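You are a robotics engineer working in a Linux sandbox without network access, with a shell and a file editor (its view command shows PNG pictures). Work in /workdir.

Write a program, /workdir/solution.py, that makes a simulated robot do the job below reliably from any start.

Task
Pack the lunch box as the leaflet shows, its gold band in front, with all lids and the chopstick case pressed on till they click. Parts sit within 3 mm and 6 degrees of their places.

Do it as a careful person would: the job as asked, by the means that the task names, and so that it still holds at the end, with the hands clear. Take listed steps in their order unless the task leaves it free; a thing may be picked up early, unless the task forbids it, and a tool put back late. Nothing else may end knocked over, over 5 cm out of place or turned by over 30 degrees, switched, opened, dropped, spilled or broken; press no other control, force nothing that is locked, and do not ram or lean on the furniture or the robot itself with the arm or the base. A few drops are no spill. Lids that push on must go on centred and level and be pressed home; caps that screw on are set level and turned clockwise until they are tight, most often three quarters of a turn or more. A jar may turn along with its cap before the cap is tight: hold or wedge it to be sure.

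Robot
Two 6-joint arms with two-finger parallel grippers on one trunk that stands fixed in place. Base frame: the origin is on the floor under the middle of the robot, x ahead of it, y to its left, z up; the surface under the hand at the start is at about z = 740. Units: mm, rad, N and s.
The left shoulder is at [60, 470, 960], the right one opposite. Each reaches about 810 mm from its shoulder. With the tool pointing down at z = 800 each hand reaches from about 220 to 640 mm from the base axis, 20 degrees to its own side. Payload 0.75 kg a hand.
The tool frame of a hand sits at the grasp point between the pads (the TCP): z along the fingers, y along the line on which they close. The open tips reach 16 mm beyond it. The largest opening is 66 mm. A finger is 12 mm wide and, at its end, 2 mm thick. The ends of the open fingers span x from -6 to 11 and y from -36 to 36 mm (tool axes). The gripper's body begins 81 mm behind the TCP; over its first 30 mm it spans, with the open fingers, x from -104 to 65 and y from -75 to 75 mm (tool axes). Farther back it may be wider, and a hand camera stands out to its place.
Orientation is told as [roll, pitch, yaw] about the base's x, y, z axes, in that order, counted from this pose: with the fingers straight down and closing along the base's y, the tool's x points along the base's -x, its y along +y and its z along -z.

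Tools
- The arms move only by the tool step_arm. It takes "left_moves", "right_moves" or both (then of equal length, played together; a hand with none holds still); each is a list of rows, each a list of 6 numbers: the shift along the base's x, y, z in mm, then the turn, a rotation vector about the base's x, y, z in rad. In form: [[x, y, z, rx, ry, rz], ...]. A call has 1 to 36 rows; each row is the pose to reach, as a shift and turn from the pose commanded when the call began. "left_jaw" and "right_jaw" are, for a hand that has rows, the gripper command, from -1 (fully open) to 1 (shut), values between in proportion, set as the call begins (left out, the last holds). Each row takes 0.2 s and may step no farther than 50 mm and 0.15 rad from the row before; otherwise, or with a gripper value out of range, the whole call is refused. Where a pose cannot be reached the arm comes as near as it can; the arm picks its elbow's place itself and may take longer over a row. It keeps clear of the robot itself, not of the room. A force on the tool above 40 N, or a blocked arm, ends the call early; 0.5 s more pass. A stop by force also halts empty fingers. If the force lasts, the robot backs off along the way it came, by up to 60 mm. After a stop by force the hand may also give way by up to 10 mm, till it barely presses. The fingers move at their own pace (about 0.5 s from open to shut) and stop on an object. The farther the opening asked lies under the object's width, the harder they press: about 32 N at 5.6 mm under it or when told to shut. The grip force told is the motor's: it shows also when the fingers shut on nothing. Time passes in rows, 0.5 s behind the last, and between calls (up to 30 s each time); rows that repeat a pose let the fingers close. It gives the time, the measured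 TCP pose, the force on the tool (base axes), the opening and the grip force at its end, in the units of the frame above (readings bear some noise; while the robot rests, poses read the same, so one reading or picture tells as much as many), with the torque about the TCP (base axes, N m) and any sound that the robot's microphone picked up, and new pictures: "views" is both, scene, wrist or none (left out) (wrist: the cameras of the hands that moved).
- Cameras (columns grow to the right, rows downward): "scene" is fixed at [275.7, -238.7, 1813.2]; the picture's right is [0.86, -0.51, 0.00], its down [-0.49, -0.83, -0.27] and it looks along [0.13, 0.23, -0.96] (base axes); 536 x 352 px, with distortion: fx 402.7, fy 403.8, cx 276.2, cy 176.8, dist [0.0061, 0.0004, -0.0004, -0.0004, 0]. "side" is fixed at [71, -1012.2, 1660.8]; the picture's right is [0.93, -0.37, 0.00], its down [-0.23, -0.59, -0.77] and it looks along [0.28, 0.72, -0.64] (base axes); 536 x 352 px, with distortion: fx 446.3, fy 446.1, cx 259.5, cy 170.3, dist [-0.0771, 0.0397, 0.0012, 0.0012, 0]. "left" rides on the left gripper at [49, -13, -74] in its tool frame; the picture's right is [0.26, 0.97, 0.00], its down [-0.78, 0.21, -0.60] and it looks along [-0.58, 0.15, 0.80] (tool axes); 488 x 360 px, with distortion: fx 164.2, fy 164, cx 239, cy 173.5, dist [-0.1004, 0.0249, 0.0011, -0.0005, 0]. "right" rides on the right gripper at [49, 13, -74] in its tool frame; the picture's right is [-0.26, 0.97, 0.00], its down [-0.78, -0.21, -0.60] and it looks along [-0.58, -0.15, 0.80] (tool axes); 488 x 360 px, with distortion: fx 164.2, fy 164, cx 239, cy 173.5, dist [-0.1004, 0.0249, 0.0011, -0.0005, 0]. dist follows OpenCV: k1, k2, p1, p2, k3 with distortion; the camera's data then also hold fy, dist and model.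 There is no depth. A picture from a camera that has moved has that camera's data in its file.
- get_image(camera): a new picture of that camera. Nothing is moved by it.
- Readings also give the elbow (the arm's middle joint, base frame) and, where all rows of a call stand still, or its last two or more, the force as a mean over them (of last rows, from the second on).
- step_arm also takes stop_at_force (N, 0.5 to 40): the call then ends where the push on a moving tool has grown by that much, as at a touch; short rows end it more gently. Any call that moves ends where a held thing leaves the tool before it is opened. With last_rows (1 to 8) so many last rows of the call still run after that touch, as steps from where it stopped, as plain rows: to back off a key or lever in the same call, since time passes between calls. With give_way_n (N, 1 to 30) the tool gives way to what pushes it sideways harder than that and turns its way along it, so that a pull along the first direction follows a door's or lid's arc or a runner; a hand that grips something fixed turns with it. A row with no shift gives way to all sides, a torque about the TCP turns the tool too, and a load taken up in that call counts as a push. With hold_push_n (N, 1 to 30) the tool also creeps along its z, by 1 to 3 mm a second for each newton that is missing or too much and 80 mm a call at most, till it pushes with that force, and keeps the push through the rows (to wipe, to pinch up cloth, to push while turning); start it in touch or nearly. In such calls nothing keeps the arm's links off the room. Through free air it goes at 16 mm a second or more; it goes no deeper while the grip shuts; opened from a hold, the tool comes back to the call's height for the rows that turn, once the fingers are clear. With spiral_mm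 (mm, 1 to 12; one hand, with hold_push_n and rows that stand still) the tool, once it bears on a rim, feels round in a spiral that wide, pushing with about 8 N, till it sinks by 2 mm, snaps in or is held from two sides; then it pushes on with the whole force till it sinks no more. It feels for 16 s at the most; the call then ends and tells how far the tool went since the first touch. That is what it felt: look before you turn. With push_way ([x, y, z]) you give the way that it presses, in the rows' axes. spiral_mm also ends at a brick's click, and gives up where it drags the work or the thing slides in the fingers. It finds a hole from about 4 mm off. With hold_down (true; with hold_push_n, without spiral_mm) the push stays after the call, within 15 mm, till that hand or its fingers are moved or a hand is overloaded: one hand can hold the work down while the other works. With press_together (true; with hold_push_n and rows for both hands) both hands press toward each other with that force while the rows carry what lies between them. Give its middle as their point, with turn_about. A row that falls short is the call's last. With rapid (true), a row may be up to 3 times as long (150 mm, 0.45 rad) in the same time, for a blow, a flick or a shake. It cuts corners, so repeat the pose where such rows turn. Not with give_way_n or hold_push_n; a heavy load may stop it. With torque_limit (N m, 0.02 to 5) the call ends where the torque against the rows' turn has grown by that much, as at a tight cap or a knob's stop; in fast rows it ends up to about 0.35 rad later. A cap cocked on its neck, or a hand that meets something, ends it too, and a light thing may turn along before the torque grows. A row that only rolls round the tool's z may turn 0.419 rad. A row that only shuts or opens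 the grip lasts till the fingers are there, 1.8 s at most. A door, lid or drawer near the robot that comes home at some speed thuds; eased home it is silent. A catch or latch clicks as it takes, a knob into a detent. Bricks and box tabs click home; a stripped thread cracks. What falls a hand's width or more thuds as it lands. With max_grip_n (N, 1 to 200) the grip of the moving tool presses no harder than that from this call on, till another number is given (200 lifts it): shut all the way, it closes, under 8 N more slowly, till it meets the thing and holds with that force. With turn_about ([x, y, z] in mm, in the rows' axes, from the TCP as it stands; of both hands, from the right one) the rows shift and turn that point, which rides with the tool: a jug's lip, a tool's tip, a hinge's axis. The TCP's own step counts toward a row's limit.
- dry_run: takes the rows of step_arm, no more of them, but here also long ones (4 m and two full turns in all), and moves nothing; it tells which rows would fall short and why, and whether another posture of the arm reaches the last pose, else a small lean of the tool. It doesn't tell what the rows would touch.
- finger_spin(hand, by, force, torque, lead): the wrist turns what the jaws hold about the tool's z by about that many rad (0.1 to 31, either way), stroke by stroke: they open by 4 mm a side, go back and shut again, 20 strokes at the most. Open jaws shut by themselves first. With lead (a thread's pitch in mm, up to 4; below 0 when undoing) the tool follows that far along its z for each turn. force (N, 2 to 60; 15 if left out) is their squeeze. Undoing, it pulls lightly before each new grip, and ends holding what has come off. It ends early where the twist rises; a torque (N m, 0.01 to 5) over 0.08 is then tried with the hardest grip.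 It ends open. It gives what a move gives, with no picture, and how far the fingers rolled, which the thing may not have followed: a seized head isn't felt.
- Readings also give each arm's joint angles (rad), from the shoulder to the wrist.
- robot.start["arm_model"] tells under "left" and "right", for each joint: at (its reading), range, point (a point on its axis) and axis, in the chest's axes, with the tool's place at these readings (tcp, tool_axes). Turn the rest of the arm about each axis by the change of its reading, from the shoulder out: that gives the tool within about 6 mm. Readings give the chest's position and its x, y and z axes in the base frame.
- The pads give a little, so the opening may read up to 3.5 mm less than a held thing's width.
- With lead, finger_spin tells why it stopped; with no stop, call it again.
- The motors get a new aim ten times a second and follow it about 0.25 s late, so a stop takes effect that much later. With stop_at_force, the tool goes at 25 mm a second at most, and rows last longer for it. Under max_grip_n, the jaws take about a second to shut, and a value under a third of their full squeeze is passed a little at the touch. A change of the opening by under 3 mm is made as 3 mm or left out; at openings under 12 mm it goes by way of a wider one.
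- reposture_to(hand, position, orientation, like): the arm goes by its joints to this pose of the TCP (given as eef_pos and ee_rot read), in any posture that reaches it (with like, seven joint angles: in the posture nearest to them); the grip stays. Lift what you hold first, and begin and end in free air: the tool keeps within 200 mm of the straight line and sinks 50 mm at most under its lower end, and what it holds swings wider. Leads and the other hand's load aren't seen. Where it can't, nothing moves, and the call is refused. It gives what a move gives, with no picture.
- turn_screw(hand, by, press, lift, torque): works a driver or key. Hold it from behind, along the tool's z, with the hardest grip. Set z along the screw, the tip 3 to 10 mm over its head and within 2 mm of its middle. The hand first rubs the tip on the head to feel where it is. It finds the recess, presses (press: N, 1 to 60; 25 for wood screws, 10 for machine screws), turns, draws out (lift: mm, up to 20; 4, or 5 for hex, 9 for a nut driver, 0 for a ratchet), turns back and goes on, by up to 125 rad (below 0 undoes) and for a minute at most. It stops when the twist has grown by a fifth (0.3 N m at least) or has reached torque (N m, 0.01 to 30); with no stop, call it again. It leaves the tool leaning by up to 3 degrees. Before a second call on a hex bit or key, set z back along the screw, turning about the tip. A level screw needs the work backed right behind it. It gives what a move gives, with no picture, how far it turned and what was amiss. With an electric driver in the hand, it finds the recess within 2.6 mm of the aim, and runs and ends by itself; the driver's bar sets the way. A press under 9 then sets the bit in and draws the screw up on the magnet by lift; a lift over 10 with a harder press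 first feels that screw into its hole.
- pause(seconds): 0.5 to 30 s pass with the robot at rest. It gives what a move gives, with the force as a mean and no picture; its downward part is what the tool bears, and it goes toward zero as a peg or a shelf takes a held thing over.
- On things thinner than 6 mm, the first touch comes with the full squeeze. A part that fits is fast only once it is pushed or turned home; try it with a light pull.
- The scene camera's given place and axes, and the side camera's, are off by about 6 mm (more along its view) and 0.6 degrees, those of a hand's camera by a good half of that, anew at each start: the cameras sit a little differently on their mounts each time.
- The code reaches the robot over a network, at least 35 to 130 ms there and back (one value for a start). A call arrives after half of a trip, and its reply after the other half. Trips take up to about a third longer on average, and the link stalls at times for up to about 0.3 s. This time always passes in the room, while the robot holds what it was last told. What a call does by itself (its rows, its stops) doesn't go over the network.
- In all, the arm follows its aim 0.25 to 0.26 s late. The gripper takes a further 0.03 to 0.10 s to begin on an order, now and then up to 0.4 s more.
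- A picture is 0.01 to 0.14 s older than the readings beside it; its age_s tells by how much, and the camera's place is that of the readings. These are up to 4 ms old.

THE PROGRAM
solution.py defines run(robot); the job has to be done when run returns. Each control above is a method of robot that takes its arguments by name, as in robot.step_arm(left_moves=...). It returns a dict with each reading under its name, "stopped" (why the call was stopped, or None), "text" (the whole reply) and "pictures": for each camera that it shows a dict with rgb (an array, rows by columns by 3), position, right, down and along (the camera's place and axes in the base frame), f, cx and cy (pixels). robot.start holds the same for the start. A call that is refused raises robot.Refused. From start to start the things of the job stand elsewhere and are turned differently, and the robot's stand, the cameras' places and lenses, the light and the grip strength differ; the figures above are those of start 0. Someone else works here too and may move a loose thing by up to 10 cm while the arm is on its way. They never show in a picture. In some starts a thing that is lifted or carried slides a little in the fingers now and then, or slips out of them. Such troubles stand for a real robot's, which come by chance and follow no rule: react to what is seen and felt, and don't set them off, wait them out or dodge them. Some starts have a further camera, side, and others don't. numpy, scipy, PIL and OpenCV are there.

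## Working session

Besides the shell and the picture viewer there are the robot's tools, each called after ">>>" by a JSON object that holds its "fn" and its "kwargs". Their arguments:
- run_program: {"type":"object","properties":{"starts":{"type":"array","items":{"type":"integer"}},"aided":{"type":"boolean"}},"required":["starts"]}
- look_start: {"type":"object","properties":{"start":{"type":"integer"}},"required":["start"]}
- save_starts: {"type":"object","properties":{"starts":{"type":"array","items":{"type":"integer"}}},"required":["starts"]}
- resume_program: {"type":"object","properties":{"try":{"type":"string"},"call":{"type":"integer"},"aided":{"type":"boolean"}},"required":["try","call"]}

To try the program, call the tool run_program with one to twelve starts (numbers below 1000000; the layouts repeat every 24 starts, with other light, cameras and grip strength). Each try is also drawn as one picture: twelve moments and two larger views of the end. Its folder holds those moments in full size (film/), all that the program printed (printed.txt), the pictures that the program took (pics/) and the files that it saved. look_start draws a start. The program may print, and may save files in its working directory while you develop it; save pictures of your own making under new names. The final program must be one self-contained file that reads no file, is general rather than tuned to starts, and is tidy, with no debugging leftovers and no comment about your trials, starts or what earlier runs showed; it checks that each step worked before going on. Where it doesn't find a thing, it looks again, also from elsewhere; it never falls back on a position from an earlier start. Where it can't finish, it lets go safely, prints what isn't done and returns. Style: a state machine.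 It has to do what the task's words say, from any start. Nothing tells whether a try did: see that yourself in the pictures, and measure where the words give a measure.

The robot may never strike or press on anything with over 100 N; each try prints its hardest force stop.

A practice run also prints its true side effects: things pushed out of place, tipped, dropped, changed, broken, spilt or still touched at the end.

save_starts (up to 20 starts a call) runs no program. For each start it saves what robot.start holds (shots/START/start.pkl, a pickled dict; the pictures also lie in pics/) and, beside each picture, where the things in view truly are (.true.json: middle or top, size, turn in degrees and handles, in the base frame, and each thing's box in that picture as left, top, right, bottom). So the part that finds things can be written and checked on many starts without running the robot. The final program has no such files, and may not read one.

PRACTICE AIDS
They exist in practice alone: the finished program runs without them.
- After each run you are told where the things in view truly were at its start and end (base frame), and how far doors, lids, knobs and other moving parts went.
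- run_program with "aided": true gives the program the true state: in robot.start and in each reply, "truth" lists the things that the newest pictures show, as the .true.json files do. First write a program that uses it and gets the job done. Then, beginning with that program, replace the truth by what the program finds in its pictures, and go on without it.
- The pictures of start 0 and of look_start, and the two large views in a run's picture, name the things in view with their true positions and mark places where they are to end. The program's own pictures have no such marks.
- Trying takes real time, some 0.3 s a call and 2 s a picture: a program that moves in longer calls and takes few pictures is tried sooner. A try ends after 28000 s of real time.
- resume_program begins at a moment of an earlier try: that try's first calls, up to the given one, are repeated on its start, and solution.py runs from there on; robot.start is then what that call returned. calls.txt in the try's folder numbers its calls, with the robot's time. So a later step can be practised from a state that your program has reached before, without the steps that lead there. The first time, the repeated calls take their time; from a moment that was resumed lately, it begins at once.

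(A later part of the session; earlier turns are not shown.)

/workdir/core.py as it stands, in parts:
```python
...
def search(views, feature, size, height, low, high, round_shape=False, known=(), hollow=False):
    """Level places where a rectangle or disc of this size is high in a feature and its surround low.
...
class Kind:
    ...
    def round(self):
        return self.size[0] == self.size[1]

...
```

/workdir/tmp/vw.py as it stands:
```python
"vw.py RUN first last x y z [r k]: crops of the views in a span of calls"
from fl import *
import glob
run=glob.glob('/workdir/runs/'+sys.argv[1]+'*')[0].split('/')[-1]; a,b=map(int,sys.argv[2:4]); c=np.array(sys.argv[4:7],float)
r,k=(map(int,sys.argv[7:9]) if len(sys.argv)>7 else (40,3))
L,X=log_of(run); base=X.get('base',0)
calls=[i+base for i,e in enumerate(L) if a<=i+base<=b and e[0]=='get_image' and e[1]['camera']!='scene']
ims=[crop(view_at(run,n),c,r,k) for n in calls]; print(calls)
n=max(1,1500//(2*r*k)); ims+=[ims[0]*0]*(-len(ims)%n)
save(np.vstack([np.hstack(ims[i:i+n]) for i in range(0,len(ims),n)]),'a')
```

```bash
cd /workdir; grep -v "skin \|nudge\|sink" runs/060_start313/dbg.txt | cut -c1-170 | head -190; cat tmp/t4.out | awk '{printf "%s %s %s; ", $1,$(NF-1),$NF}'
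```

```text
[820 0s] STATE search_fallen rice roll
[838 1529s]   level 0.88 0.89
[838 1529s] fallen? 0.88 (array([404.8, 267.4, 744. ]), array([ 0., -0.,  1.]))
[856 1573s]   level 0.89 0.88
[856 1573s] FALLEN rice roll 0.89 (array([404.8, 267.4, 743.9]), 0)
[859 1590s] part rice roll left [ 0.2 -0.2 -0.9 -0. ] 1.0 52
[859 1590s]   short False 284.22107938350575 1.5679164695404095
[859 1590s] plan left 1.4 [ 0.  0. 18.] 0.0 True
[859 1590s] STATE next_step rice roll
[859 1590s] STATE approach rice roll
[859 1590s]   short False 284.22107938350575 1.5679164695404095
[859 1590s] plan left 1.4 [ 0.  0. 18.] 0.0 True
[862 1594s] part rice roll left [ 0.3  0.8 -0.3 -0. ] 0.54 28
[865 1598s] part rice roll left [-0.6 -0.4 -0.2 -0. ] 0.59 30
[865 1598s] STATE take rice roll
[868 1601s] part rice roll left [ 0.2 -0.  -0.3 -0. ] 0.6 30
[873 1613s] gripped 37.8 2.0 [-0.   1.  -0.1 -0.1 -0.1 -0.2]
[875 1616s] STATE carry rice roll
[875 1616s] dip 1.3
[879 1623s] box left [-0.2 -0.  -0.4  0.1] 0.97 72 38.5
[883 1629s] box left [ 0.1 -0.  -0.4 -0.4] 0.94 49 44.2
[885 1634s] over [-0.2 -0.1 -1.2 -0.3  0.2  0.3]
[885 1634s] STATE set_down rice roll
[886 1636s] STATE ease_in rice roll
[892 1643s] down [ 0.4  0.5 -0.3 -0.2  0.6  0.1] 2.5
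[896 1649s] STATE inspect rice roll
[901 1656s] box left [-0.  -0.1 -0.1 -0.1] 0.87 72 66.9
[901 1656s] part rice roll left [ 0.3 -0.2  0.3 -0. ] 1.0 51
[901 1656s] box left [0.  0.2 0.  0.4] 0.97 66 28.0
[901 1656s] part rice roll left [0.5 0.5 0.1 0. ] 1.0 52
[901 1656s] spots rice roll [0.3 0.5] [-0.2  1. ]
[901 1656s] PLACED rice roll [0.  0.7 0. ] 0.4 False None
[901 1656s] STATE next_step rice roll
[901 1656s] STATE approach rice roll
[901 1656s]   short False 114.45335427719797 0.04551780566481778
[901 1656s] plan left 1.3 [ 0.  0. 18.] 0.0 True
[904 1661s] part rice roll left [-0.3 -0.  -0.3  0. ] 1.0 52
[907 1665s] part rice roll left [ 0.1 -0.5 -0.5 -0. ] 1.0 52
[910 1670s] part rice roll left [-0.7  0.  -0.3 -0. ] 0.73 37
[910 1670s] STATE take rice roll
[913 1673s] part rice roll left [-0.3 -0.5 -0.4 -0. ] 0.66 33
[919 1685s] gripped 38.0 2.2 [ 0.5  1.  -2.6  0.2  0.  -0. ]
[921 1688s] STATE carry rice roll
[921 1688s] dip 0.2
[925 1694s] box left [-0.3  0.9 -0.2 -0.1] 0.88 43 7.9
[929 1700s] box left [ 0.2  0.3 -0.2  0.3] 0.88 37 6.8
[931 1704s] over [-0.2  0.2 -0.4  0.3 -0.  -0.1]
[931 1704s] STATE set_down rice roll
[932 1707s] STATE ease_in rice roll
[937 1712s] down [-0.  -0.2  0.7 -0.5  0.2  0.5] 3.1
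[941 1719s] STATE inspect rice roll
[946 1726s] box left [-0.7 -0.1 -0.1 -0.2] 0.77 55 8.3
[946 1726s] part rice roll left [ 0.1 -0.2  0.1  0. ] 1.0 51
[946 1726s] box left [ 0.  -0.5 -0.1  0.4] 0.9 65 27.2
[946 1726s] part rice roll left [0.6 1.1 0.2 0. ] 1.0 52
[946 1726s] spots rice roll [0.3 0.4] [-0.8  0.9]
[946 1726s] PLACED rice roll [-0.2  0.7  0. ] 0.9 False None
[946 1726s] STATE next_step rice roll
[946 1726s] STATE approach kimchi cup
[946 1726s]   short False 308.0310624261155 1.3089969389957472
[946 1726s] plan right 0.6 [ 0.  0. 21.] 0.0 True
[950 1735s] part kimchi cup right [ 0.3 -0.8  0.2 -0. ] 0.8 40
[950 1735s] part kimchi cup right [0.8 3.1 0.1 0. ] 0.8 39
[950 1735s] part cup lid right [ 2.2  1.3 -0.1  0. ] 0.9 27
[953 1739s] part kimchi cup right [ 0.4  0.6  0.4 -0. ] 0.76 37
[953 1739s] STATE take kimchi cup
[956 1742s] part kimchi cup right [-0.3 -0.2  0.1  0. ] 0.38 18
[956 1742s] STATE search_part kimchi cup
[959 1745s] cand kimchi cup 0.68 [ 552.1 -297.   751. ] [(0.76, 38)]
[959 1745s] STATE next_step kimchi cup
[959 1745s] STATE approach kimchi cup
[959 1745s]   short False 309.182025433002 0.26179938779914913
[959 1745s] plan right 0.7 [ 0.  0. 21.] 0.0 True
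[962 1749s] part kimchi cup right [0.2 0.3 0.1 0. ] 0.94 45
[962 1749s] part kimchi cup right [ 0.5 -0.1  0.  -0. ] 0.98 46
[962 1749s] part cup lid right [ 1.  -0.4 -0.  -0. ] 0.97 29
[965 1754s] part kimchi cup right [-0.6  0.4  0.3  0. ] 0.76 37
[965 1754s] STATE take kimchi cup
[968 1757s] part kimchi cup right [0.  0.1 0.4 0. ] 0.77 37
[973 1769s] gripped 39.8 5.2 [ 0.1  1.  -1.2  0.2  0.3  0.2]
[975 1772s] STATE carry kimchi cup
[975 1772s] dip 3.6
[979 1779s]   fits [(0.94, 30), (0.94, 30)]
[979 1779s] held [-0.2 -0.2 -0.5  0.   0.   0. ] (0.94, 30) 39.8
[979 1779s] box right [ 0.6  4.4  0.2 -0.2] 0.93 57 35.8
[983 1785s]   fits [(0.75, 24), (0.74, 23)]
[983 1785s] held [ 0.1 -0.2  0.4 -0.   0.  -0. ] (0.75, 24) 39.8
[983 1785s] box right [ 0.2  0.4  0.4 -0.1] 0.96 45 42.7
[985 1789s] over [ 0.5  0.4  0.7  0.3  0.2 -0.1]
[985 1789s] STATE set_down kimchi cup
[986 1792s] STATE ease_in kimchi cup
[991 1798s] down [-0.4  0.1  0.5 -0.3 -0.7  0.3] 2.1
[995 1804s] STATE inspect kimchi cup
[1000 1812s] box right [-0.  -0.   0.4 -0. ] 0.75 52 42.4
[1000 1812s] part kimchi cup right [ 0.3  0.1 -0.3  0. ] 0.9 44
[1000 1812s] box right [ 0.7 -1.9  0.3  0.1] 0.86 60 30.7
[1000 1812s] part kimchi cup right [ 0.  -0.6 -0.2 -0. ] 0.76 38
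[1000 1812s] spots kimchi cup [-0.1  0.3] [0.5 0.3]
[1000 1812s] PLACED kimchi cup [0.2 0.3 0. ] 0.0 False None
[1000 1812s] STATE next_step kimchi cup
[1000 1812s] STATE approach kimchi cup
[1000 1812s]   short False 322.052846404736 1.3089969389957472
[1000 1812s] plan right 0.6 [ 0.  0. 21.] 0.0 True
[1003 1816s] part kimchi cup right [-1.4 -0.6  0.3 -0. ] 0.76 38
[1003 1816s] part cup lid right [-1.3 -0.5 -0.1  0. ] 1.0 35
[1003 1816s] part cup lid right [ 2.6  1.1 -0.1  0. ] 1.0 31
[1006 1820s] part kimchi cup right [ 0.   0.7  0.5 -0. ] 0.94 46
[1006 1820s] STATE take kimchi cup
[1009 1823s] part kimchi cup right [ 0.  -0.1  0.3  0. ] 0.5 24
[1015 1835s] gripped 39.4 4.4 [-1.2 -0.8 -2.7 -1.   0.1 -0.3]
[1017 1838s] STATE carry kimchi cup
[1017 1838s] dip 3.0
[1021 1845s]   fits [(0.97, 30), (0.97, 30)]
[1021 1845s] held [-0.  -0.2 -0.6  0.   0.   0. ] (0.97, 30) 39.3
[1021 1845s] box right [-1.   2.2  0.  -0.5] 0.92 22 3.1
[1025 1851s]   fits [(0.78, 25), (0.78, 25)]
[1025 1851s] held [ 0.  -0.2  0.3 -0.   0.   0. ] (0.78, 25) 39.3
[1025 1851s] box right [0.1 0.1 0.  0.2] 0.95 18 2.2
[1028 1858s] over [-0.7  0.1  0.5 -0.1 -0.   0.2]
[1028 1858s] STATE set_down kimchi cup
[1029 1860s] STATE ease_in kimchi cup
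[1030 1861s] down [ 0.1 -0.1  3.1 -0.4  0.  -0.5] 3.6
[1034 1868s] STATE inspect kimchi cup
[1039 1876s] box right [ 4.2 -3.  -0.  -5.1] 0.61 19 2.3
[1039 1876s] box right [ 0.7 -2.2  0.3  0.4] 0.87 62 30.8
[1039 1876s] part kimchi cup right [ 0.6 -0.2 -0.2 -0. ] 0.77 37
[1039 1876s] spots kimchi cup [0.2 0.6]
[1039 1876s] PLACED kimchi cup [0.2 0.6 0. ] 0.4 False None
[1039 1876s] STATE next_step kimchi cup
[1039 1876s] STATE approach cup lid
[1039 1876s]   short False 418.5090893787858 1.3089969389957472
[1039 1876s] plan right 2.5 [0. 0. 7.] 0.0 True
[1042 1881s] part cup lid right [-0.6 -0.9 -0.3  0. ] 1.0 45
[1042 1881s] part cup lid right [-0.6 -0.5 -0.1  0. ] 1.0 34
[1045 1885s] part cup lid right [-0.2  0.5 -0.3  0. ] 0.97 37
[1045 1885s] STATE take cup lid
[1048 1888s] part cup lid right [-0.1  0.4 -0.5 -0. ] 0.89 33
[1052 1896s] gripped 46.7 4.8 [-0.   0.1  0.7  0.1  0.2 -0.4]
[1054 1900s] STATE carry cup lid
[1054 1900s] dip -0.0
[1058 1908s]   fits [(0.96, 24), (0.96, 24)]
[1058 1908s] held [-0.8 -0.1 -0.9  0.  -0.  -0. ] (0.96, 24) 46.7
[1058 1908s] box right [ 0.5  2.5  0.2 -0.3] 0.97 34 21.7
[1058 1908s] part kimchi cup right [-0.6  0.7 -0.2  0. ] 0.88 35
[1060 1914s] STOPPED stopped in row 6 (right hand): the held thing left the tool; the commanded pose is now the measured one
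[1060 1914s] STATE recover cup lid
[1066 1922s] box right [-0.6 -2.8  0.2  0.1] 0.96 79 32.6
[1066 1922s] STATE search_part cup lid
[1066 1922s] STATE search_fallen cup lid
[1084 1945s]   level 0.25 0.81
[1084 1945s]   groove 0.013182883
[1084 1945s] fallen? 0.81 (array([356.3, -62.7, 768.3]), array([0.5, 0.1, 0.9]))
[1102 1972s] box right [ 0.1  0.4 -0.   0.1] 0.97 69 33.6
[1102 1972s]   level 0.22 0.82
[1102 1972s]   groove 0.020281456
[1102 1972s] FALLEN cup lid 0.82 (array([356.4, -62.5, 767.8]), 26)
[1102 1972s]   short False 304.468402254861 0.13482578544302148
[1102 1972s] plan right 8.8 [-1.4  0.8 10.8] 16.0 False
[1102 1972s] STATE pick_up cup lid
[1106 1988s]   refit [-0.6  0.  -1.4 -0.3  1.3 -0. ] 0.88 49
[1119 2005s] STATE search_fallen cup lid
[1137 2030s]   level 0.25 0.81
[1137 2030s]   groove 0.010287743
[1137 2030s] fallen? 0.81 (array([356.2, -63. , 767.9]), array([0.5, 0.1, 0.9]))
[1155 2056s] box right [-0.3  0.2 -0.   0. ] 0.97 69 33.9
[1155 2056s]   level 0.23 0.81
[1155 2056s]   groove 0.018671546
[1155 2056s] FALLEN cup lid 0.81 (array([356.2, -62.8, 767.9]), 27)
[1155 2056s]   short False 304.3229966517241 0.22022915331292836
[1155 2056s] plan right 9.4 [ 0.   1.7 10.7] 17.0 False
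[1155 2056s] STATE pick_up cup lid
[1159 2070s]   refit [-0.3 -0.1 -1.   0.5  1.1 -0.4] 0.95 53
[1171 2091s] gripped 51.4 6.0 [-3.1  1.6 -2.9  0.  -0.1 -0.3]
[1173 2094s] STATE carry cup lid
[1173 2094s] dip 2.8
[1177 2102s] STATE recover cup lid
[1183 2111s] box right [-11.6   4.2  -0.1  -0.4] 0.35 29 5.2
[1183 2111s] box found [ 460.6 -108.7  740.4] -90.02421800573102 0.79 True
[1183 2111s] STATE search_part cup lid
[1183 2111s] STATE search_fallen cup lid
[1201 2136s]   level 0.21 0.51
[1201 2136s]   groove 0.05074872
[1201 2136s] fallen? 0.51 (array([ 501.7, -192.2,  770.6]), array([-0. ,  0.4,  0.9]))
[1219 2163s] box right [-2.3 -2.4 -0.2  0. ] 0.8 61 47.9
[1219 2163s]   level 0.0 0.22
[1219 2163s]   groove 0.059688777
[1219 2163s] FALLEN cup lid 0.22 (array([ 512.4, -204.9,  771.3]), 93)
[1238 2192s]   level 0.0 0.08
[1238 2192s]   groove 0.15829958
[1238 2192s] fallen? 0.0 (array([ 480.5, -182.8,  754.1]), array([ 0., -0., -1.]))
036_start100 [0.3, 0.0]; 036_start101 [0.0, 0.0]; 036_start102 [0.3, 0.0]; 036_start103 [0.0, 0.0]; 036_start104 [0.0, 0.1]; 036_start105 [0.0, 0.0]; 036_start106 [0.2, 0.1]; 036_start107 [0.2, 0.2]; 051_start216 [0.0, 0.1]; 051_start217 [0.0, 0.1]; 051_start218 [0.3, 0.0]; 051_start219 [0.0, 0.0]; 051_start220 [0.2, 0.0]; 051_start221 [0.0, 0.3]; 051_start222 [0.4, 0.0]; 051_start223 [0.0, 0.0]; 051_start300 [0.2, 0.4]; 051_start301 [0.0, 0.0]; 051_start302 [0.0, 0.0]; 051_start303 [0.0, 0.0]; 056_start304 [0.0, 0.0]; 056_start305 [0.0, 0.0]; 056_start306 [0.0, 0.0]; 056_start307 [0.0, 0.6]; 056_start308 [0.0, 0.0]; 056_start309 [0.1, 0.0]; 056_start310 [0.4, 0.0]; 056_start311 [0.8, 0.3]; 059_start312 [0.0, 0.0]; 059_start313 [0.1, 0.1]; 059_start314 [0.2, 0.0]; 059_start315 [0.0, 0.0]; 059_start316 [0.0, 0.2]; 059_start317 [0.0, 0.0];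 059_start318 [0.1, 0.1]; 059_start319 [0.0, 0.0]; 059_start320 [0.0, 0.0]; 059_start321 [0.0, 0.0]; 059_start322 [0.0, 0.2]; 059_start323 [0.6, 0.0]; 
```

View /workdir/runs/060_start313/film.png

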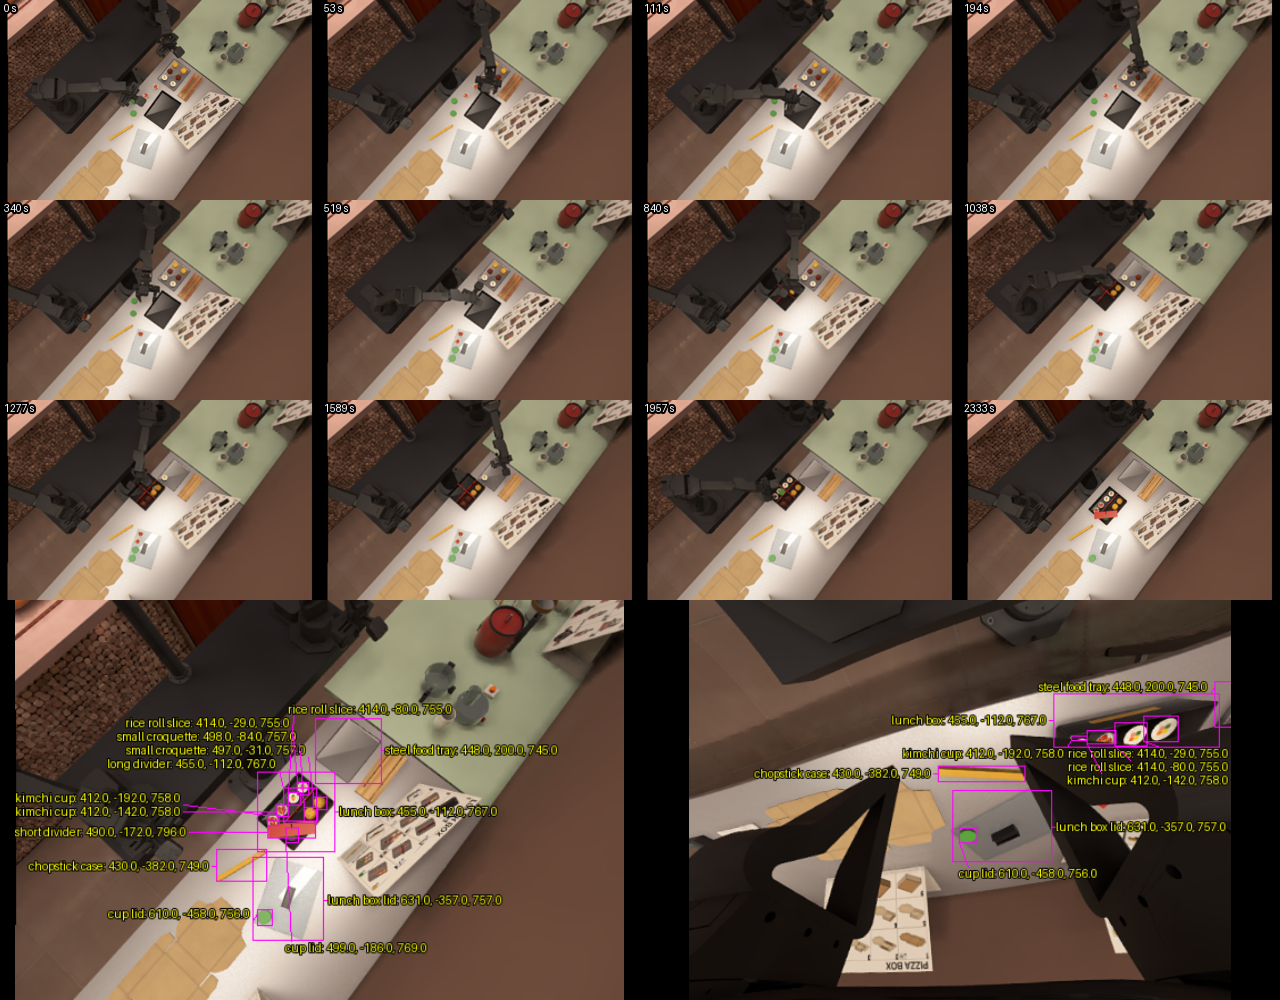

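```bash
cd /workdir; cat src/g_plan.py; awk '/^\[1102/,/^\[1183/' runs/060_start313/dbg.txt | cut -c1-170
```

```text
# ---------------------------------------------------------------- planning

PAD = np.array([2.5, 0.0, 12.0])                    # where the pads meet a part, tool axes
LEANS = np.radians([0, 5, -5, 10, -10, 15, -15, 20, -20, 25, 30, 35])
ASKEW = 12.0                                        # the effort of holding a food otherwise than square
TRAY_SHIFT = 34.0                                   # how far the tray may be drawn aside
HOVER = 75.0                                        # the most that a hand rises straight above a grip


def finger_points():
    rows = [(2.5 + x * (5.5 + 0.33 * d), y * min(2 + 0.4 * d, 27), 16 - d)
            for d in np.r_[0:48:3, 48:90:10] for x in np.linspace(-1, 1, 3 + d // 7) for y in (0, 0.5, 1)]
    return np.array(rows)


FINGER = finger_points()
PALM = np.array([(x, y, -81.0) for x in np.linspace(-104, 65, 12) for y in np.linspace(-75, 75, 11)]
                + [(x, y, -62.0) for x in (35, 50, 65) for y in (-30, -15, 0, 15, 30)])


def hand_points(width):
    """Points on the fingers and on the gripper's body, tool axes."""
    finger = FINGER + [0, width / 2, 0]
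    return np.vstack([finger, finger * [1, -1, 1], PALM])


def pinching(point, yaw, lean):
    """The tool's pose with the pads at this point."""
    tool = hand_turn(yaw, lean)
    return np.array(point, float) - tool @ PAD, tool


def grips(kind):
    """(effort, the tool's pose in the part's frame) for each way to hold a part, the easiest first."""
    offsets = {LONG_DIVIDER: (20, 35, 50, 65, 80, 95), SHORT_DIVIDER: (20, 30, 40, 50, 60)}.get(kind, (0,))
    yaws = (0.0,) if kind in (CUP, CUP_LID) else (0.0, np.pi)
    found = [((lean / 0.2) ** 2 + (offset / 40) ** 2, pinching((side * offset, 0, kind.pinch[1]), yaw, lean))
             for offset in offsets for side in ((1, -1) if offset else (1,)) for yaw in yaws for lean in LEANS]
    if kind.edible:
        found += [(ASKEW + (lean / 0.2) ** 2, pinching((0, 0, kind.pinch[1]), yaw, lean))
                  for yaw in np.radians(np.arange(15, 360, 15)) for lean in (0.0, 0.25)]
    return sorted(found, key=FIRST)


def alike(kind, pose, tilted):
    """(effort, pose) for the poses in which a part may be taken to lie; tilted ones right themselves in the grip."""
    if kind in (CUP, CUP_LID):
        return [(0.0, (pose[0], rot_z(yaw))) for yaw in np.radians(np.arange(0, 360, 15))]
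    if not tilted:
        return [(0.0, compose(pose, flat_pose(0, 0, 0, yaw))) for yaw in ((0,) if kind.round else (0, np.pi))]
    pivot = kind.pinch[1] * UP
    return [((tilt / 0.05) ** 2, compose(pose, (pivot - turn([tilt, 0, 0]) @ pivot, turn([tilt, 0, 0]))))
            for tilt in np.radians([0, 4, -4, 8, -8, 12, -12, 16, -16, 20, -20])]


def strain(arm, pose):
    """How hard a pose is on the arm, coming from above."""
    margin = min(arm.margin(pose), arm.margin(raised(pose, HOVER)))
    return np.inf if margin < 1 else 20 / (margin + 4) + 0.2 * arm.joints(pose)[5] ** 2


def easiest(arm, grip, poses, solids, width, room, least=-1.5):
    """The least effort, and its part pose, with which the hand has this grip on one of the poses.

    At this opening the fingers should have room mm of clearance, and must have least.
    """
    best, points = (np.inf, None), apply(grip, hand_points(width))
    for effort, pose in sorted(((e + strain(arm, compose(p, grip)), p) for e, p in poses), key=FIRST):
        if effort >= best[0]:
            break
        gap = clearance(apply(pose, points), solids)
        effort += 4 * max(0.0, 1 - gap / room) ** 2
        if gap > least and effort < best[0]:
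            best = effort, pose
    return best


@dataclass
class Transfer:
    """How one hand takes a part and where it puts it; grip is the tool's pose in the part's frame."""
    effort: float = np.inf
    arm: Arm = None
    grip: tuple = None
    start: tuple = None
    goal: tuple = None
    final: bool = False         # whether the goal is the part's place, and not a stop on the way
    base: Part = None           # the part from which the goal is reckoned, if not from the box
    width: float = 0.0          # of the part between the pads
    onward: "Transfer" = None   # of the other hand, if that takes the part over at the goal, in the air

    @property
    def holds(self):
        """Whether the fingers stand as wide apart as the part would keep them."""
        return 0.7 * self.width - 1.5 < self.arm.width < self.width + 6


def opening_for(tool, width, solids):
    """The widest opening round a part of this width at which a hand in this pose keeps clear of the solids."""
    openings = [min(width + more, OPEN) for more in (20, 14, 9, 6)]
    return next((wide for wide in openings if clearance(apply(tool, hand_points(wide)), solids) > 3), width + 4)


def plan_transfer(arms, kind, start, goal, solids):
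    best = Transfer()
    starts, goals = alike(kind, start, True), alike(kind, goal, False)
    for (effort, grip), arm in itertools.product(grips(kind), arms):
        if effort >= best.effort:
            break
        putting, end = easiest(arm, grip, goals, solids, kind.pinch[0], 4.0)
        if effort + putting < best.effort:
            taking, begin = easiest(arm, grip, starts, solids, kind.pinch[0], 8.0)
            if effort + putting + taking < best.effort:
                best = Transfer(effort + putting + taking, arm, grip, begin, end, width=kind.pinch[0])
    return best


def parking(scene, part):
    """Free places to stand a small part for a while: on the box's lid, on the tray, or in the divided box."""
    spots = []
    if (part.kind in (CUP, CUP_LID) or part.astray is not None) and not scene.lid.packed:
        spots += [compose(scene.lid.pose, flat_pose(x, y, LID_TOP)) for x in (-86, -29, 29, 86) for y in (-56, 56)]
    if part.kind.edible or part.astray is not None:
        spots += [compose(scene.tray, flat_pose(x, y, 4.0)) for x in (-68, 0, 68) for y in (-40, 40)]
    if part.kind.round and scene.of(SHORT_DIVIDER)[0].packed:
        spots += [compose(scene.box, other.place) for other in scene.of(RICE, CUP) if other is not part]
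    others = [other for other in scene.parts if other not in (part, scene.lid)]
    return [spot for spot in spots if distance(spot, part.pose) > 12
            and all(beyond(spot[0], other.pose, other.kind.size, other.kind.round) > 26 for other in others)]


def plan_route(scene, arms, part, goals):
    """The first transfer on the easiest way to one of the goals: straight there, or by way of a parking place.

    Gives the transfer, and whether it ends at a goal.
    """
    solids = scene.solids(without=[part, part.base] if part.clicked else [part])

    def onward(start):
        return min((plan_transfer(arms, part.kind, start, goal, solids) for goal in goals), key=EFFORT)
    direct = onward(part.pose)
    best = direct.effort, direct, True
    for spot in parking(scene, part) if direct.effort > 16 else ():
        first = plan_transfer(arms, part.kind, part.pose, spot, solids)
        if first.effort + 8 < best[0]:
            best = min(best, (first.effort + 8 + onward(spot).effort, first, False), key=FIRST)
    return best[1:]


def box_room(scene, box):
    """How far the box in this pose keeps from the things that stay where they are."""
    edge = footprint(box, BOX)
    fixed = [(scene.tray, TRAY), (scene.holder, HOLDER)]
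    fixed += [(part.pose, part.kind.size) for part in scene.of(BOX_LID, CASE)]
    return min(np.r_[beyond(edge, pose, size), beyond(footprint(pose, size), box, BOX)].min() for pose, size in fixed)


def plan_station(scene, arms):
    """The effort and the pose in which the box, band in front, is easiest to pack.

    That is near the table's edge, and as near the tray as it can be; it is to do even if the box falls a little short.
    """
    options, home = [(np.inf, None)], scene.box
    for turned in np.radians([0, -6, -12, -18, -24]):
        x = max(scene.edge + BOX[1] / 2 - 6, 298.0) + 25 * abs(turned)
        boxes = (flat_pose(x, y, TABLE, turned - np.pi / 2) for y in np.arange(30.0, -260.0, -3.0))
        box = next((box for box in boxes if box_room(scene, box) > 14
                    and arms[1].margin(compose(box, pinching((0, 0, 70), 0, 0))) > 20), None)
        if box is not None:
            scene.move_box((box[0] + [3, -5, 0], box[1]))
            walls = scene.solids(without=scene.parts)
            efforts = [plan_transfer(arms, part.kind, part.pose, scene.place_of(part), walls).effort
                       for part in scene.parts[:8]]
            say('station', box[0], np.degrees(turned), np.round(efforts, 1)) #dbg
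            options.append((sum(efforts[:2]) + 0.3 * np.minimum(efforts[2:], 20).sum() + (turned / 0.15) ** 2, box))
            scene.move_box(home)
    return min(options, key=FIRST)


def tray_is_in_the_way(scene, arms):
    """Whether the box would be much easier to pack with the tray drawn aside."""
    effort = plan_station(scene, arms)[0]
    scene.slide_tray(TRAY_SHIFT)
    easier = plan_station(scene, arms)[0] + 15 < effort
    scene.slide_tray(-TRAY_SHIFT)
    return easier


def between(a, b):
    """Poses from a to b, about 10 mm apart at the box's corners."""
    step = difference(b, a)
    count = int((length(step[:3]) + 140 * length(step[3:])) / 10) + 1
    return [nudged(a, step * (i + 1) / count) for i in range(count)]


def plan_slide(scene, station):
    """The poses through which the box slides to its station, straight or by way of a turning place."""
    def worth(path):
        back = footprint(scene.box, BOX)[:, 0].max() + 4
        room = min(min(box_room(scene, box), 14 + back - footprint(box, BOX)[:, 0].max())
                   for box in path[1::2] + path[-1:])
        return min(room, 12.0) - 0.05 * len(path)
    paths = [between(scene.box, station)]
    if worth(paths[0]) < 8:
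        for dx, dy, share in itertools.product((0, 40, 80), (20, -15, -50), (0.0, 0.5)):
            yaw = yaw_of(scene.box) + share * wrap(yaw_of(station) - yaw_of(scene.box))
            middle = flat_pose(*station[0] + [dx, dy, 0], yaw)
            paths.append(between(scene.box, middle) + between(middle, station))
            paths.append(between(scene.box, middle) + between(middle, (middle[0], station[1]))
                         + between((middle[0], station[1]), station))
    return max(paths, key=worth)


def plan_drag(scene, arms, path):
    """The hand and its grip on a wall that take the box farthest along a path, and how many poses far."""
    best = (np.inf, None, None, 0)
    solids = scene.solids(walls=False)
    options = itertools.product(range(4), (-55, -28, 28, 55), (0, np.pi), (0, 0.25, 0.5), arms)
    for side, offset, flip, lean, arm in options:
        wall = flat_pose(0, 0, 0, side * np.pi / 2)
        grip = compose(wall, pinching((offset, (BOX[1 - side % 2] - WALL) / 2, BOX[2] - 14), flip, lean))
        tools = [compose(box, grip) for box in [scene.box] + path]
        if strain(arm, tools[0]) < np.inf:
            rolls = np.array([arm.joints(tool)[5] for tool in tools])
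            count = len(list(itertools.takewhile(lambda tool: strain(arm, tool) < np.inf, tools[1:])))
            count = min([count] + list(np.flatnonzero(abs(np.diff(rolls)) > 1)))
            effort = 100 * (1 - count / len(path)) + (lean / 0.3) ** 2
            effort += strain(arm, tools[0]) + strain(arm, tools[count])
            levers = [abs(np.cross(a[0] - b[0], b[1] @ grip[0])[2]) for a, b in zip(path[1:], path)]
            effort += np.mean(levers or [0]) / 150
            gaps = (clearance(apply(tool, hand_points(16)), solids) for tool in tools[:count + 1:3])
            if count and effort < best[0] and all(gap > 3 for gap in gaps):
                best = effort, arm, grip, count
    return best[1:]
[1102 1972s] box right [ 0.1  0.4 -0.   0.1] 0.97 69 33.6
[1102 1972s]   level 0.22 0.82
[1102 1972s]   groove 0.020281456
[1102 1972s] FALLEN cup lid 0.82 (array([356.4, -62.5, 767.8]), 26)
[1102 1972s]   short False 304.468402254861 0.13482578544302148
[1102 1972s] plan right 8.8 [-1.4  0.8 10.8] 16.0 False
[1102 1972s] STATE pick_up cup lid
[1106 1988s]   refit [-0.6  0.  -1.4 -0.3  1.3 -0. ] 0.88 49
[1109 1993s]   sink 4.0 [-0.   0.3 -2.8] [0.7, 0.5, 3.5] 51.0
[1110 1994s]   sink 8.0 [-2.1 -0.8 -7.7] [1.6, 1.9, 2.9] 51.0
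[1111 1995s]   sink 12.0 [-1.8 -0.  -9.1] [0.9, 0.1, 8.0] 51.1
[1112 1996s]   sink 16.0 [-1.9  0.4 -9.5] [3.8, 3.1, 13.4] 51.1
[1112 1996s]   nudge [ 0.5 -0.1 -0.2] 15.8 13.4
[1113 1997s]   sink 1.5 [2.3 0.9 5.5] [3.1, 2.5, 8.1] 50.7
[1114 1998s]   sink 3.0 [2.2 0.4 5.4] [-1.6, -3.0, 9.5] 50.8
[1115 1999s]   sink 4.5 [2.2 0.2 5.4] [-3.5, -5.0, 10.8] 51.0
[1116 2000s]   sink 6.0 [2.1 0.2 5.3] [4.7, 2.8, 13.3] 51.0
[1119 2005s] STATE search_fallen cup lid
[1137 2030s]   level 0.25 0.81
[1137 2030s]   groove 0.010287743
[1137 2030s] fallen? 0.81 (array([356.2, -63. , 767.9]), array([0.5, 0.1, 0.9]))
[1155 2056s] box right [-0.3  0.2 -0.   0. ] 0.97 69 33.9
[1155 2056s]   level 0.23 0.81
[1155 2056s]   groove 0.018671546
[1155 2056s] FALLEN cup lid 0.81 (array([356.2, -62.8, 767.9]), 27)
[1155 2056s]   short False 304.3229966517241 0.22022915331292836
[1155 2056s] plan right 9.4 [ 0.   1.7 10.7] 17.0 False
[1155 2056s] STATE pick_up cup lid
[1159 2070s]   refit [-0.3 -0.1 -1.   0.5  1.1 -0.4] 0.95 53
[1162 2075s]   sink 4.0 [-0.4 -0.4 -4.1] [1.5, 1.3, 3.6] 66.0
[1163 2076s]   sink 8.0 [-1.5 -0.1 -8.1] [0.7, 0.5, 3.6] 66.0
[1164 2077s]   sink 12.0 [ -2.9   0.  -11.7] [1.3, 0.4, 3.6] 66.0
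[1164 2077s]   nudge [-0.6 -0.8  0. ] 8.0 3.6
[1165 2078s]   sink 1.5 [-1.9  0.1 -2.4] [1.0, 0.8, 3.5] 66.0
[1166 2079s]   sink 3.0 [-2.2 -0.5 -3.5] [-3.0, -3.3, 1.9] 66.0
[1167 2080s]   sink 4.5 [-2.3 -0.6 -4.5] [0.5, -1.8, 3.6] 66.0
[1168 2081s]   sink 6.0 [-3.  -0.9 -6.8] [-3.8, -4.5, 2.4] 66.0
[1169 2082s]   sink 7.5 [-3.  -0.4 -7.2] [-0.2, 0.3, 4.2] 66.0
[1170 2084s]   sink 9.0 [-3.  -0.4 -8.9] [1.2, 1.0, 3.0] 66.0
[1171 2091s] gripped 51.4 6.0 [-3.1  1.6 -2.9  0.  -0.1 -0.3]
[1173 2094s] STATE carry cup lid
[1173 2094s] dip 2.8
[1177 2102s] STATE recover cup lid
[1183 2111s] box right [-11.6   4.2  -0.1  -0.4] 0.35 29 5.2
```

```bash
cd /workdir/tmp; python vw.py 060 1084 1183 365 -70 770 60 2
```

```text
[1084, 1087, 1090, 1093, 1096, 1099, 1102, 1106, 1122, 1125, 1128, 1131, 1134, 1137, 1140, 1143, 1146, 1149, 1152, 1155, 1159, 1177, 1183]
```

View /workdir/tmp/a.png

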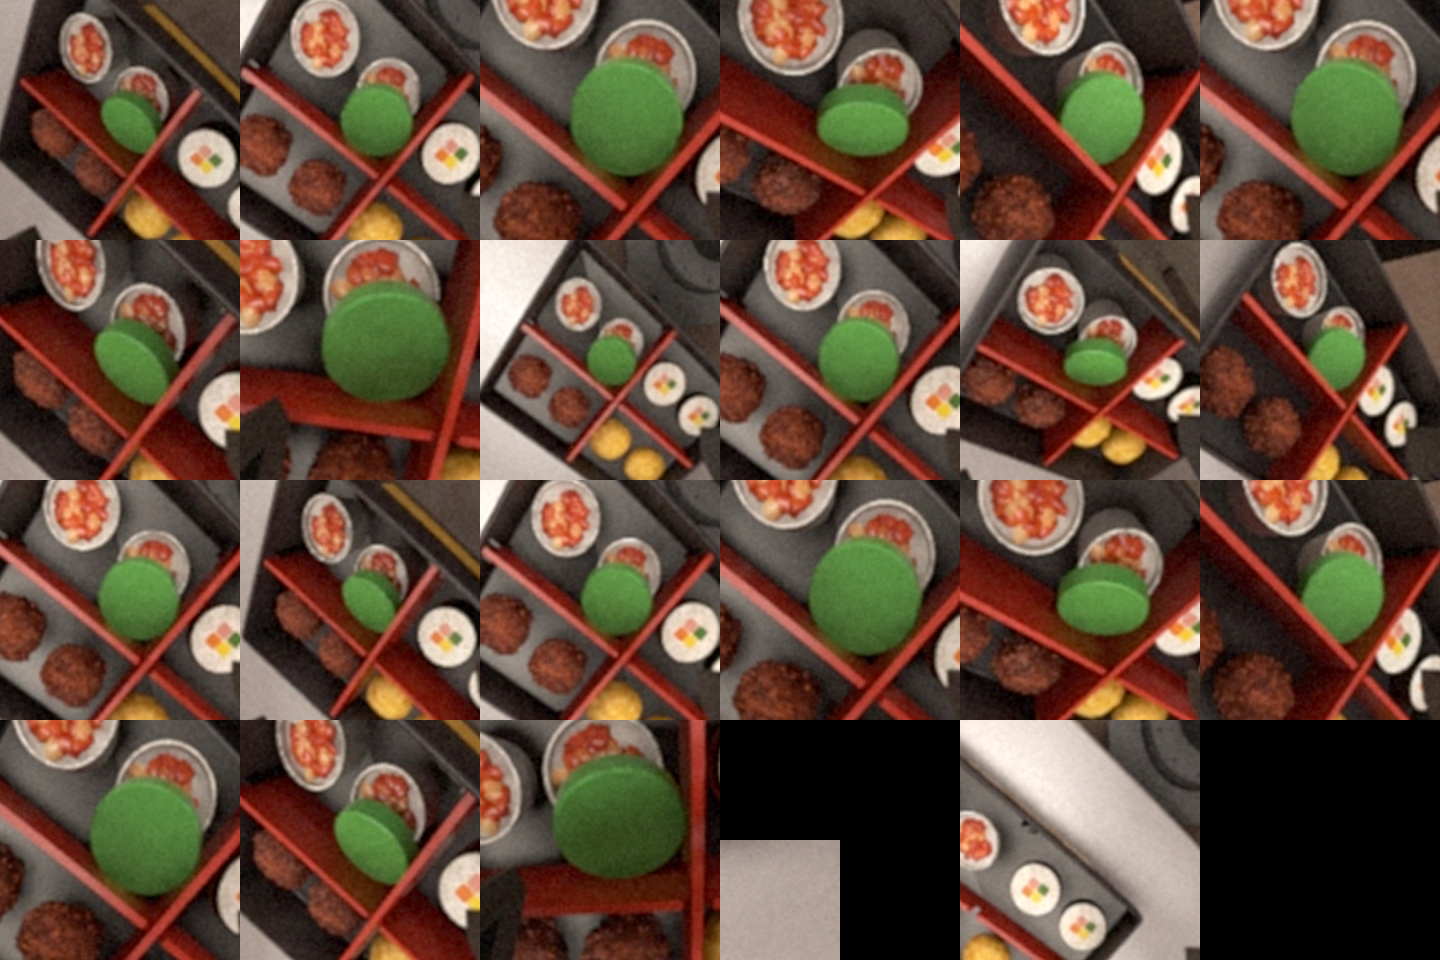

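```bash
cd /workdir; python - <<'EOF'
import glob,re,collections,numpy as np
W=collections.defaultdict(list)
for f in glob.glob('runs/0[3-6]*/dbg.txt'):
    if f[5:8]<'036': continue
    st=None
    for l in open(f):
        m=re.search(r'STATE (\w+) (.*)',l)
        if m: st=m.groups()
        m=re.search(r'gripped ([\d.]+)',l)
        if m and st: W[st].append(float(m.group(1)))
for k in sorted(W): print(k,len(W[k]),np.percentile(W[k],[0,5,50,95,100]).round(1))
EOF
```

```text
('hand_over', 'chicken bite') 3 [38.5 38.6 39.2 41.5 41.8]
('hand_over', 'croquette') 2 [41.7 41.9 43.4 44.8 45. ]
('hand_over', 'cup lid') 2 [ 0.   2.4 24.5 46.6 49. ]
('hand_over', 'kimchi cup') 2 [37.8 37.8 37.9 38.  38. ]
('hand_over', 'long divider') 1 [2.9 2.9 2.9 2.9 2.9]
('hand_over', 'rice roll') 6 [ 0.   9.1 38.3 42.  42. ]
('hand_over', 'short divider') 1 [2.5 2.5 2.5 2.5 2.5]
('pick_up', 'box lid') 1 [27.5 27.5 27.5 27.5 27.5]
('pick_up', 'chicken bite') 3 [38.2 38.3 39.6 40.2 40.3]
('pick_up', 'croquette') 3 [42.6 42.8 44.6 45.7 45.8]
('pick_up', 'cup lid') 2 [46.4 46.6 48.9 51.2 51.4]
('pick_up', 'kimchi cup') 2 [37.1 37.2 37.9 38.6 38.7]
('pick_up', 'long divider') 3 [ 0.   0.2  2.2 40.4 44.6]
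('pick_up', 'rice roll') 10 [ 0.   0.  30.2 40.8 42.9]
('pick_up', 'short divider') 3 [ 2.2  2.2  2.4 40.4 44.6]
('take', 'box lid') 58 [27.3 27.4 27.6 27.8 27.9]
('take', 'chicken bite') 239 [37.4 38.  38.4 39.  41.8]
('take', 'chopstick case') 57 [16.6 16.7 16.8 17.  17.1]
('take', 'croquette') 182 [39.6 41.  41.4 41.9 42.5]
('take', 'cup lid') 263 [46.  46.1 46.5 46.8 47. ]
('take', 'kimchi cup') 227 [37.6 38.8 39.6 40.1 40.2]
('take', 'long divider') 64 [2.2 2.2 2.3 2.5 2.6]
('take', 'rice roll') 139 [33.7 35.7 37.8 38.2 39.4]
('take', 'short divider') 76 [2.2 2.2 2.3 2.5 2.6]
```

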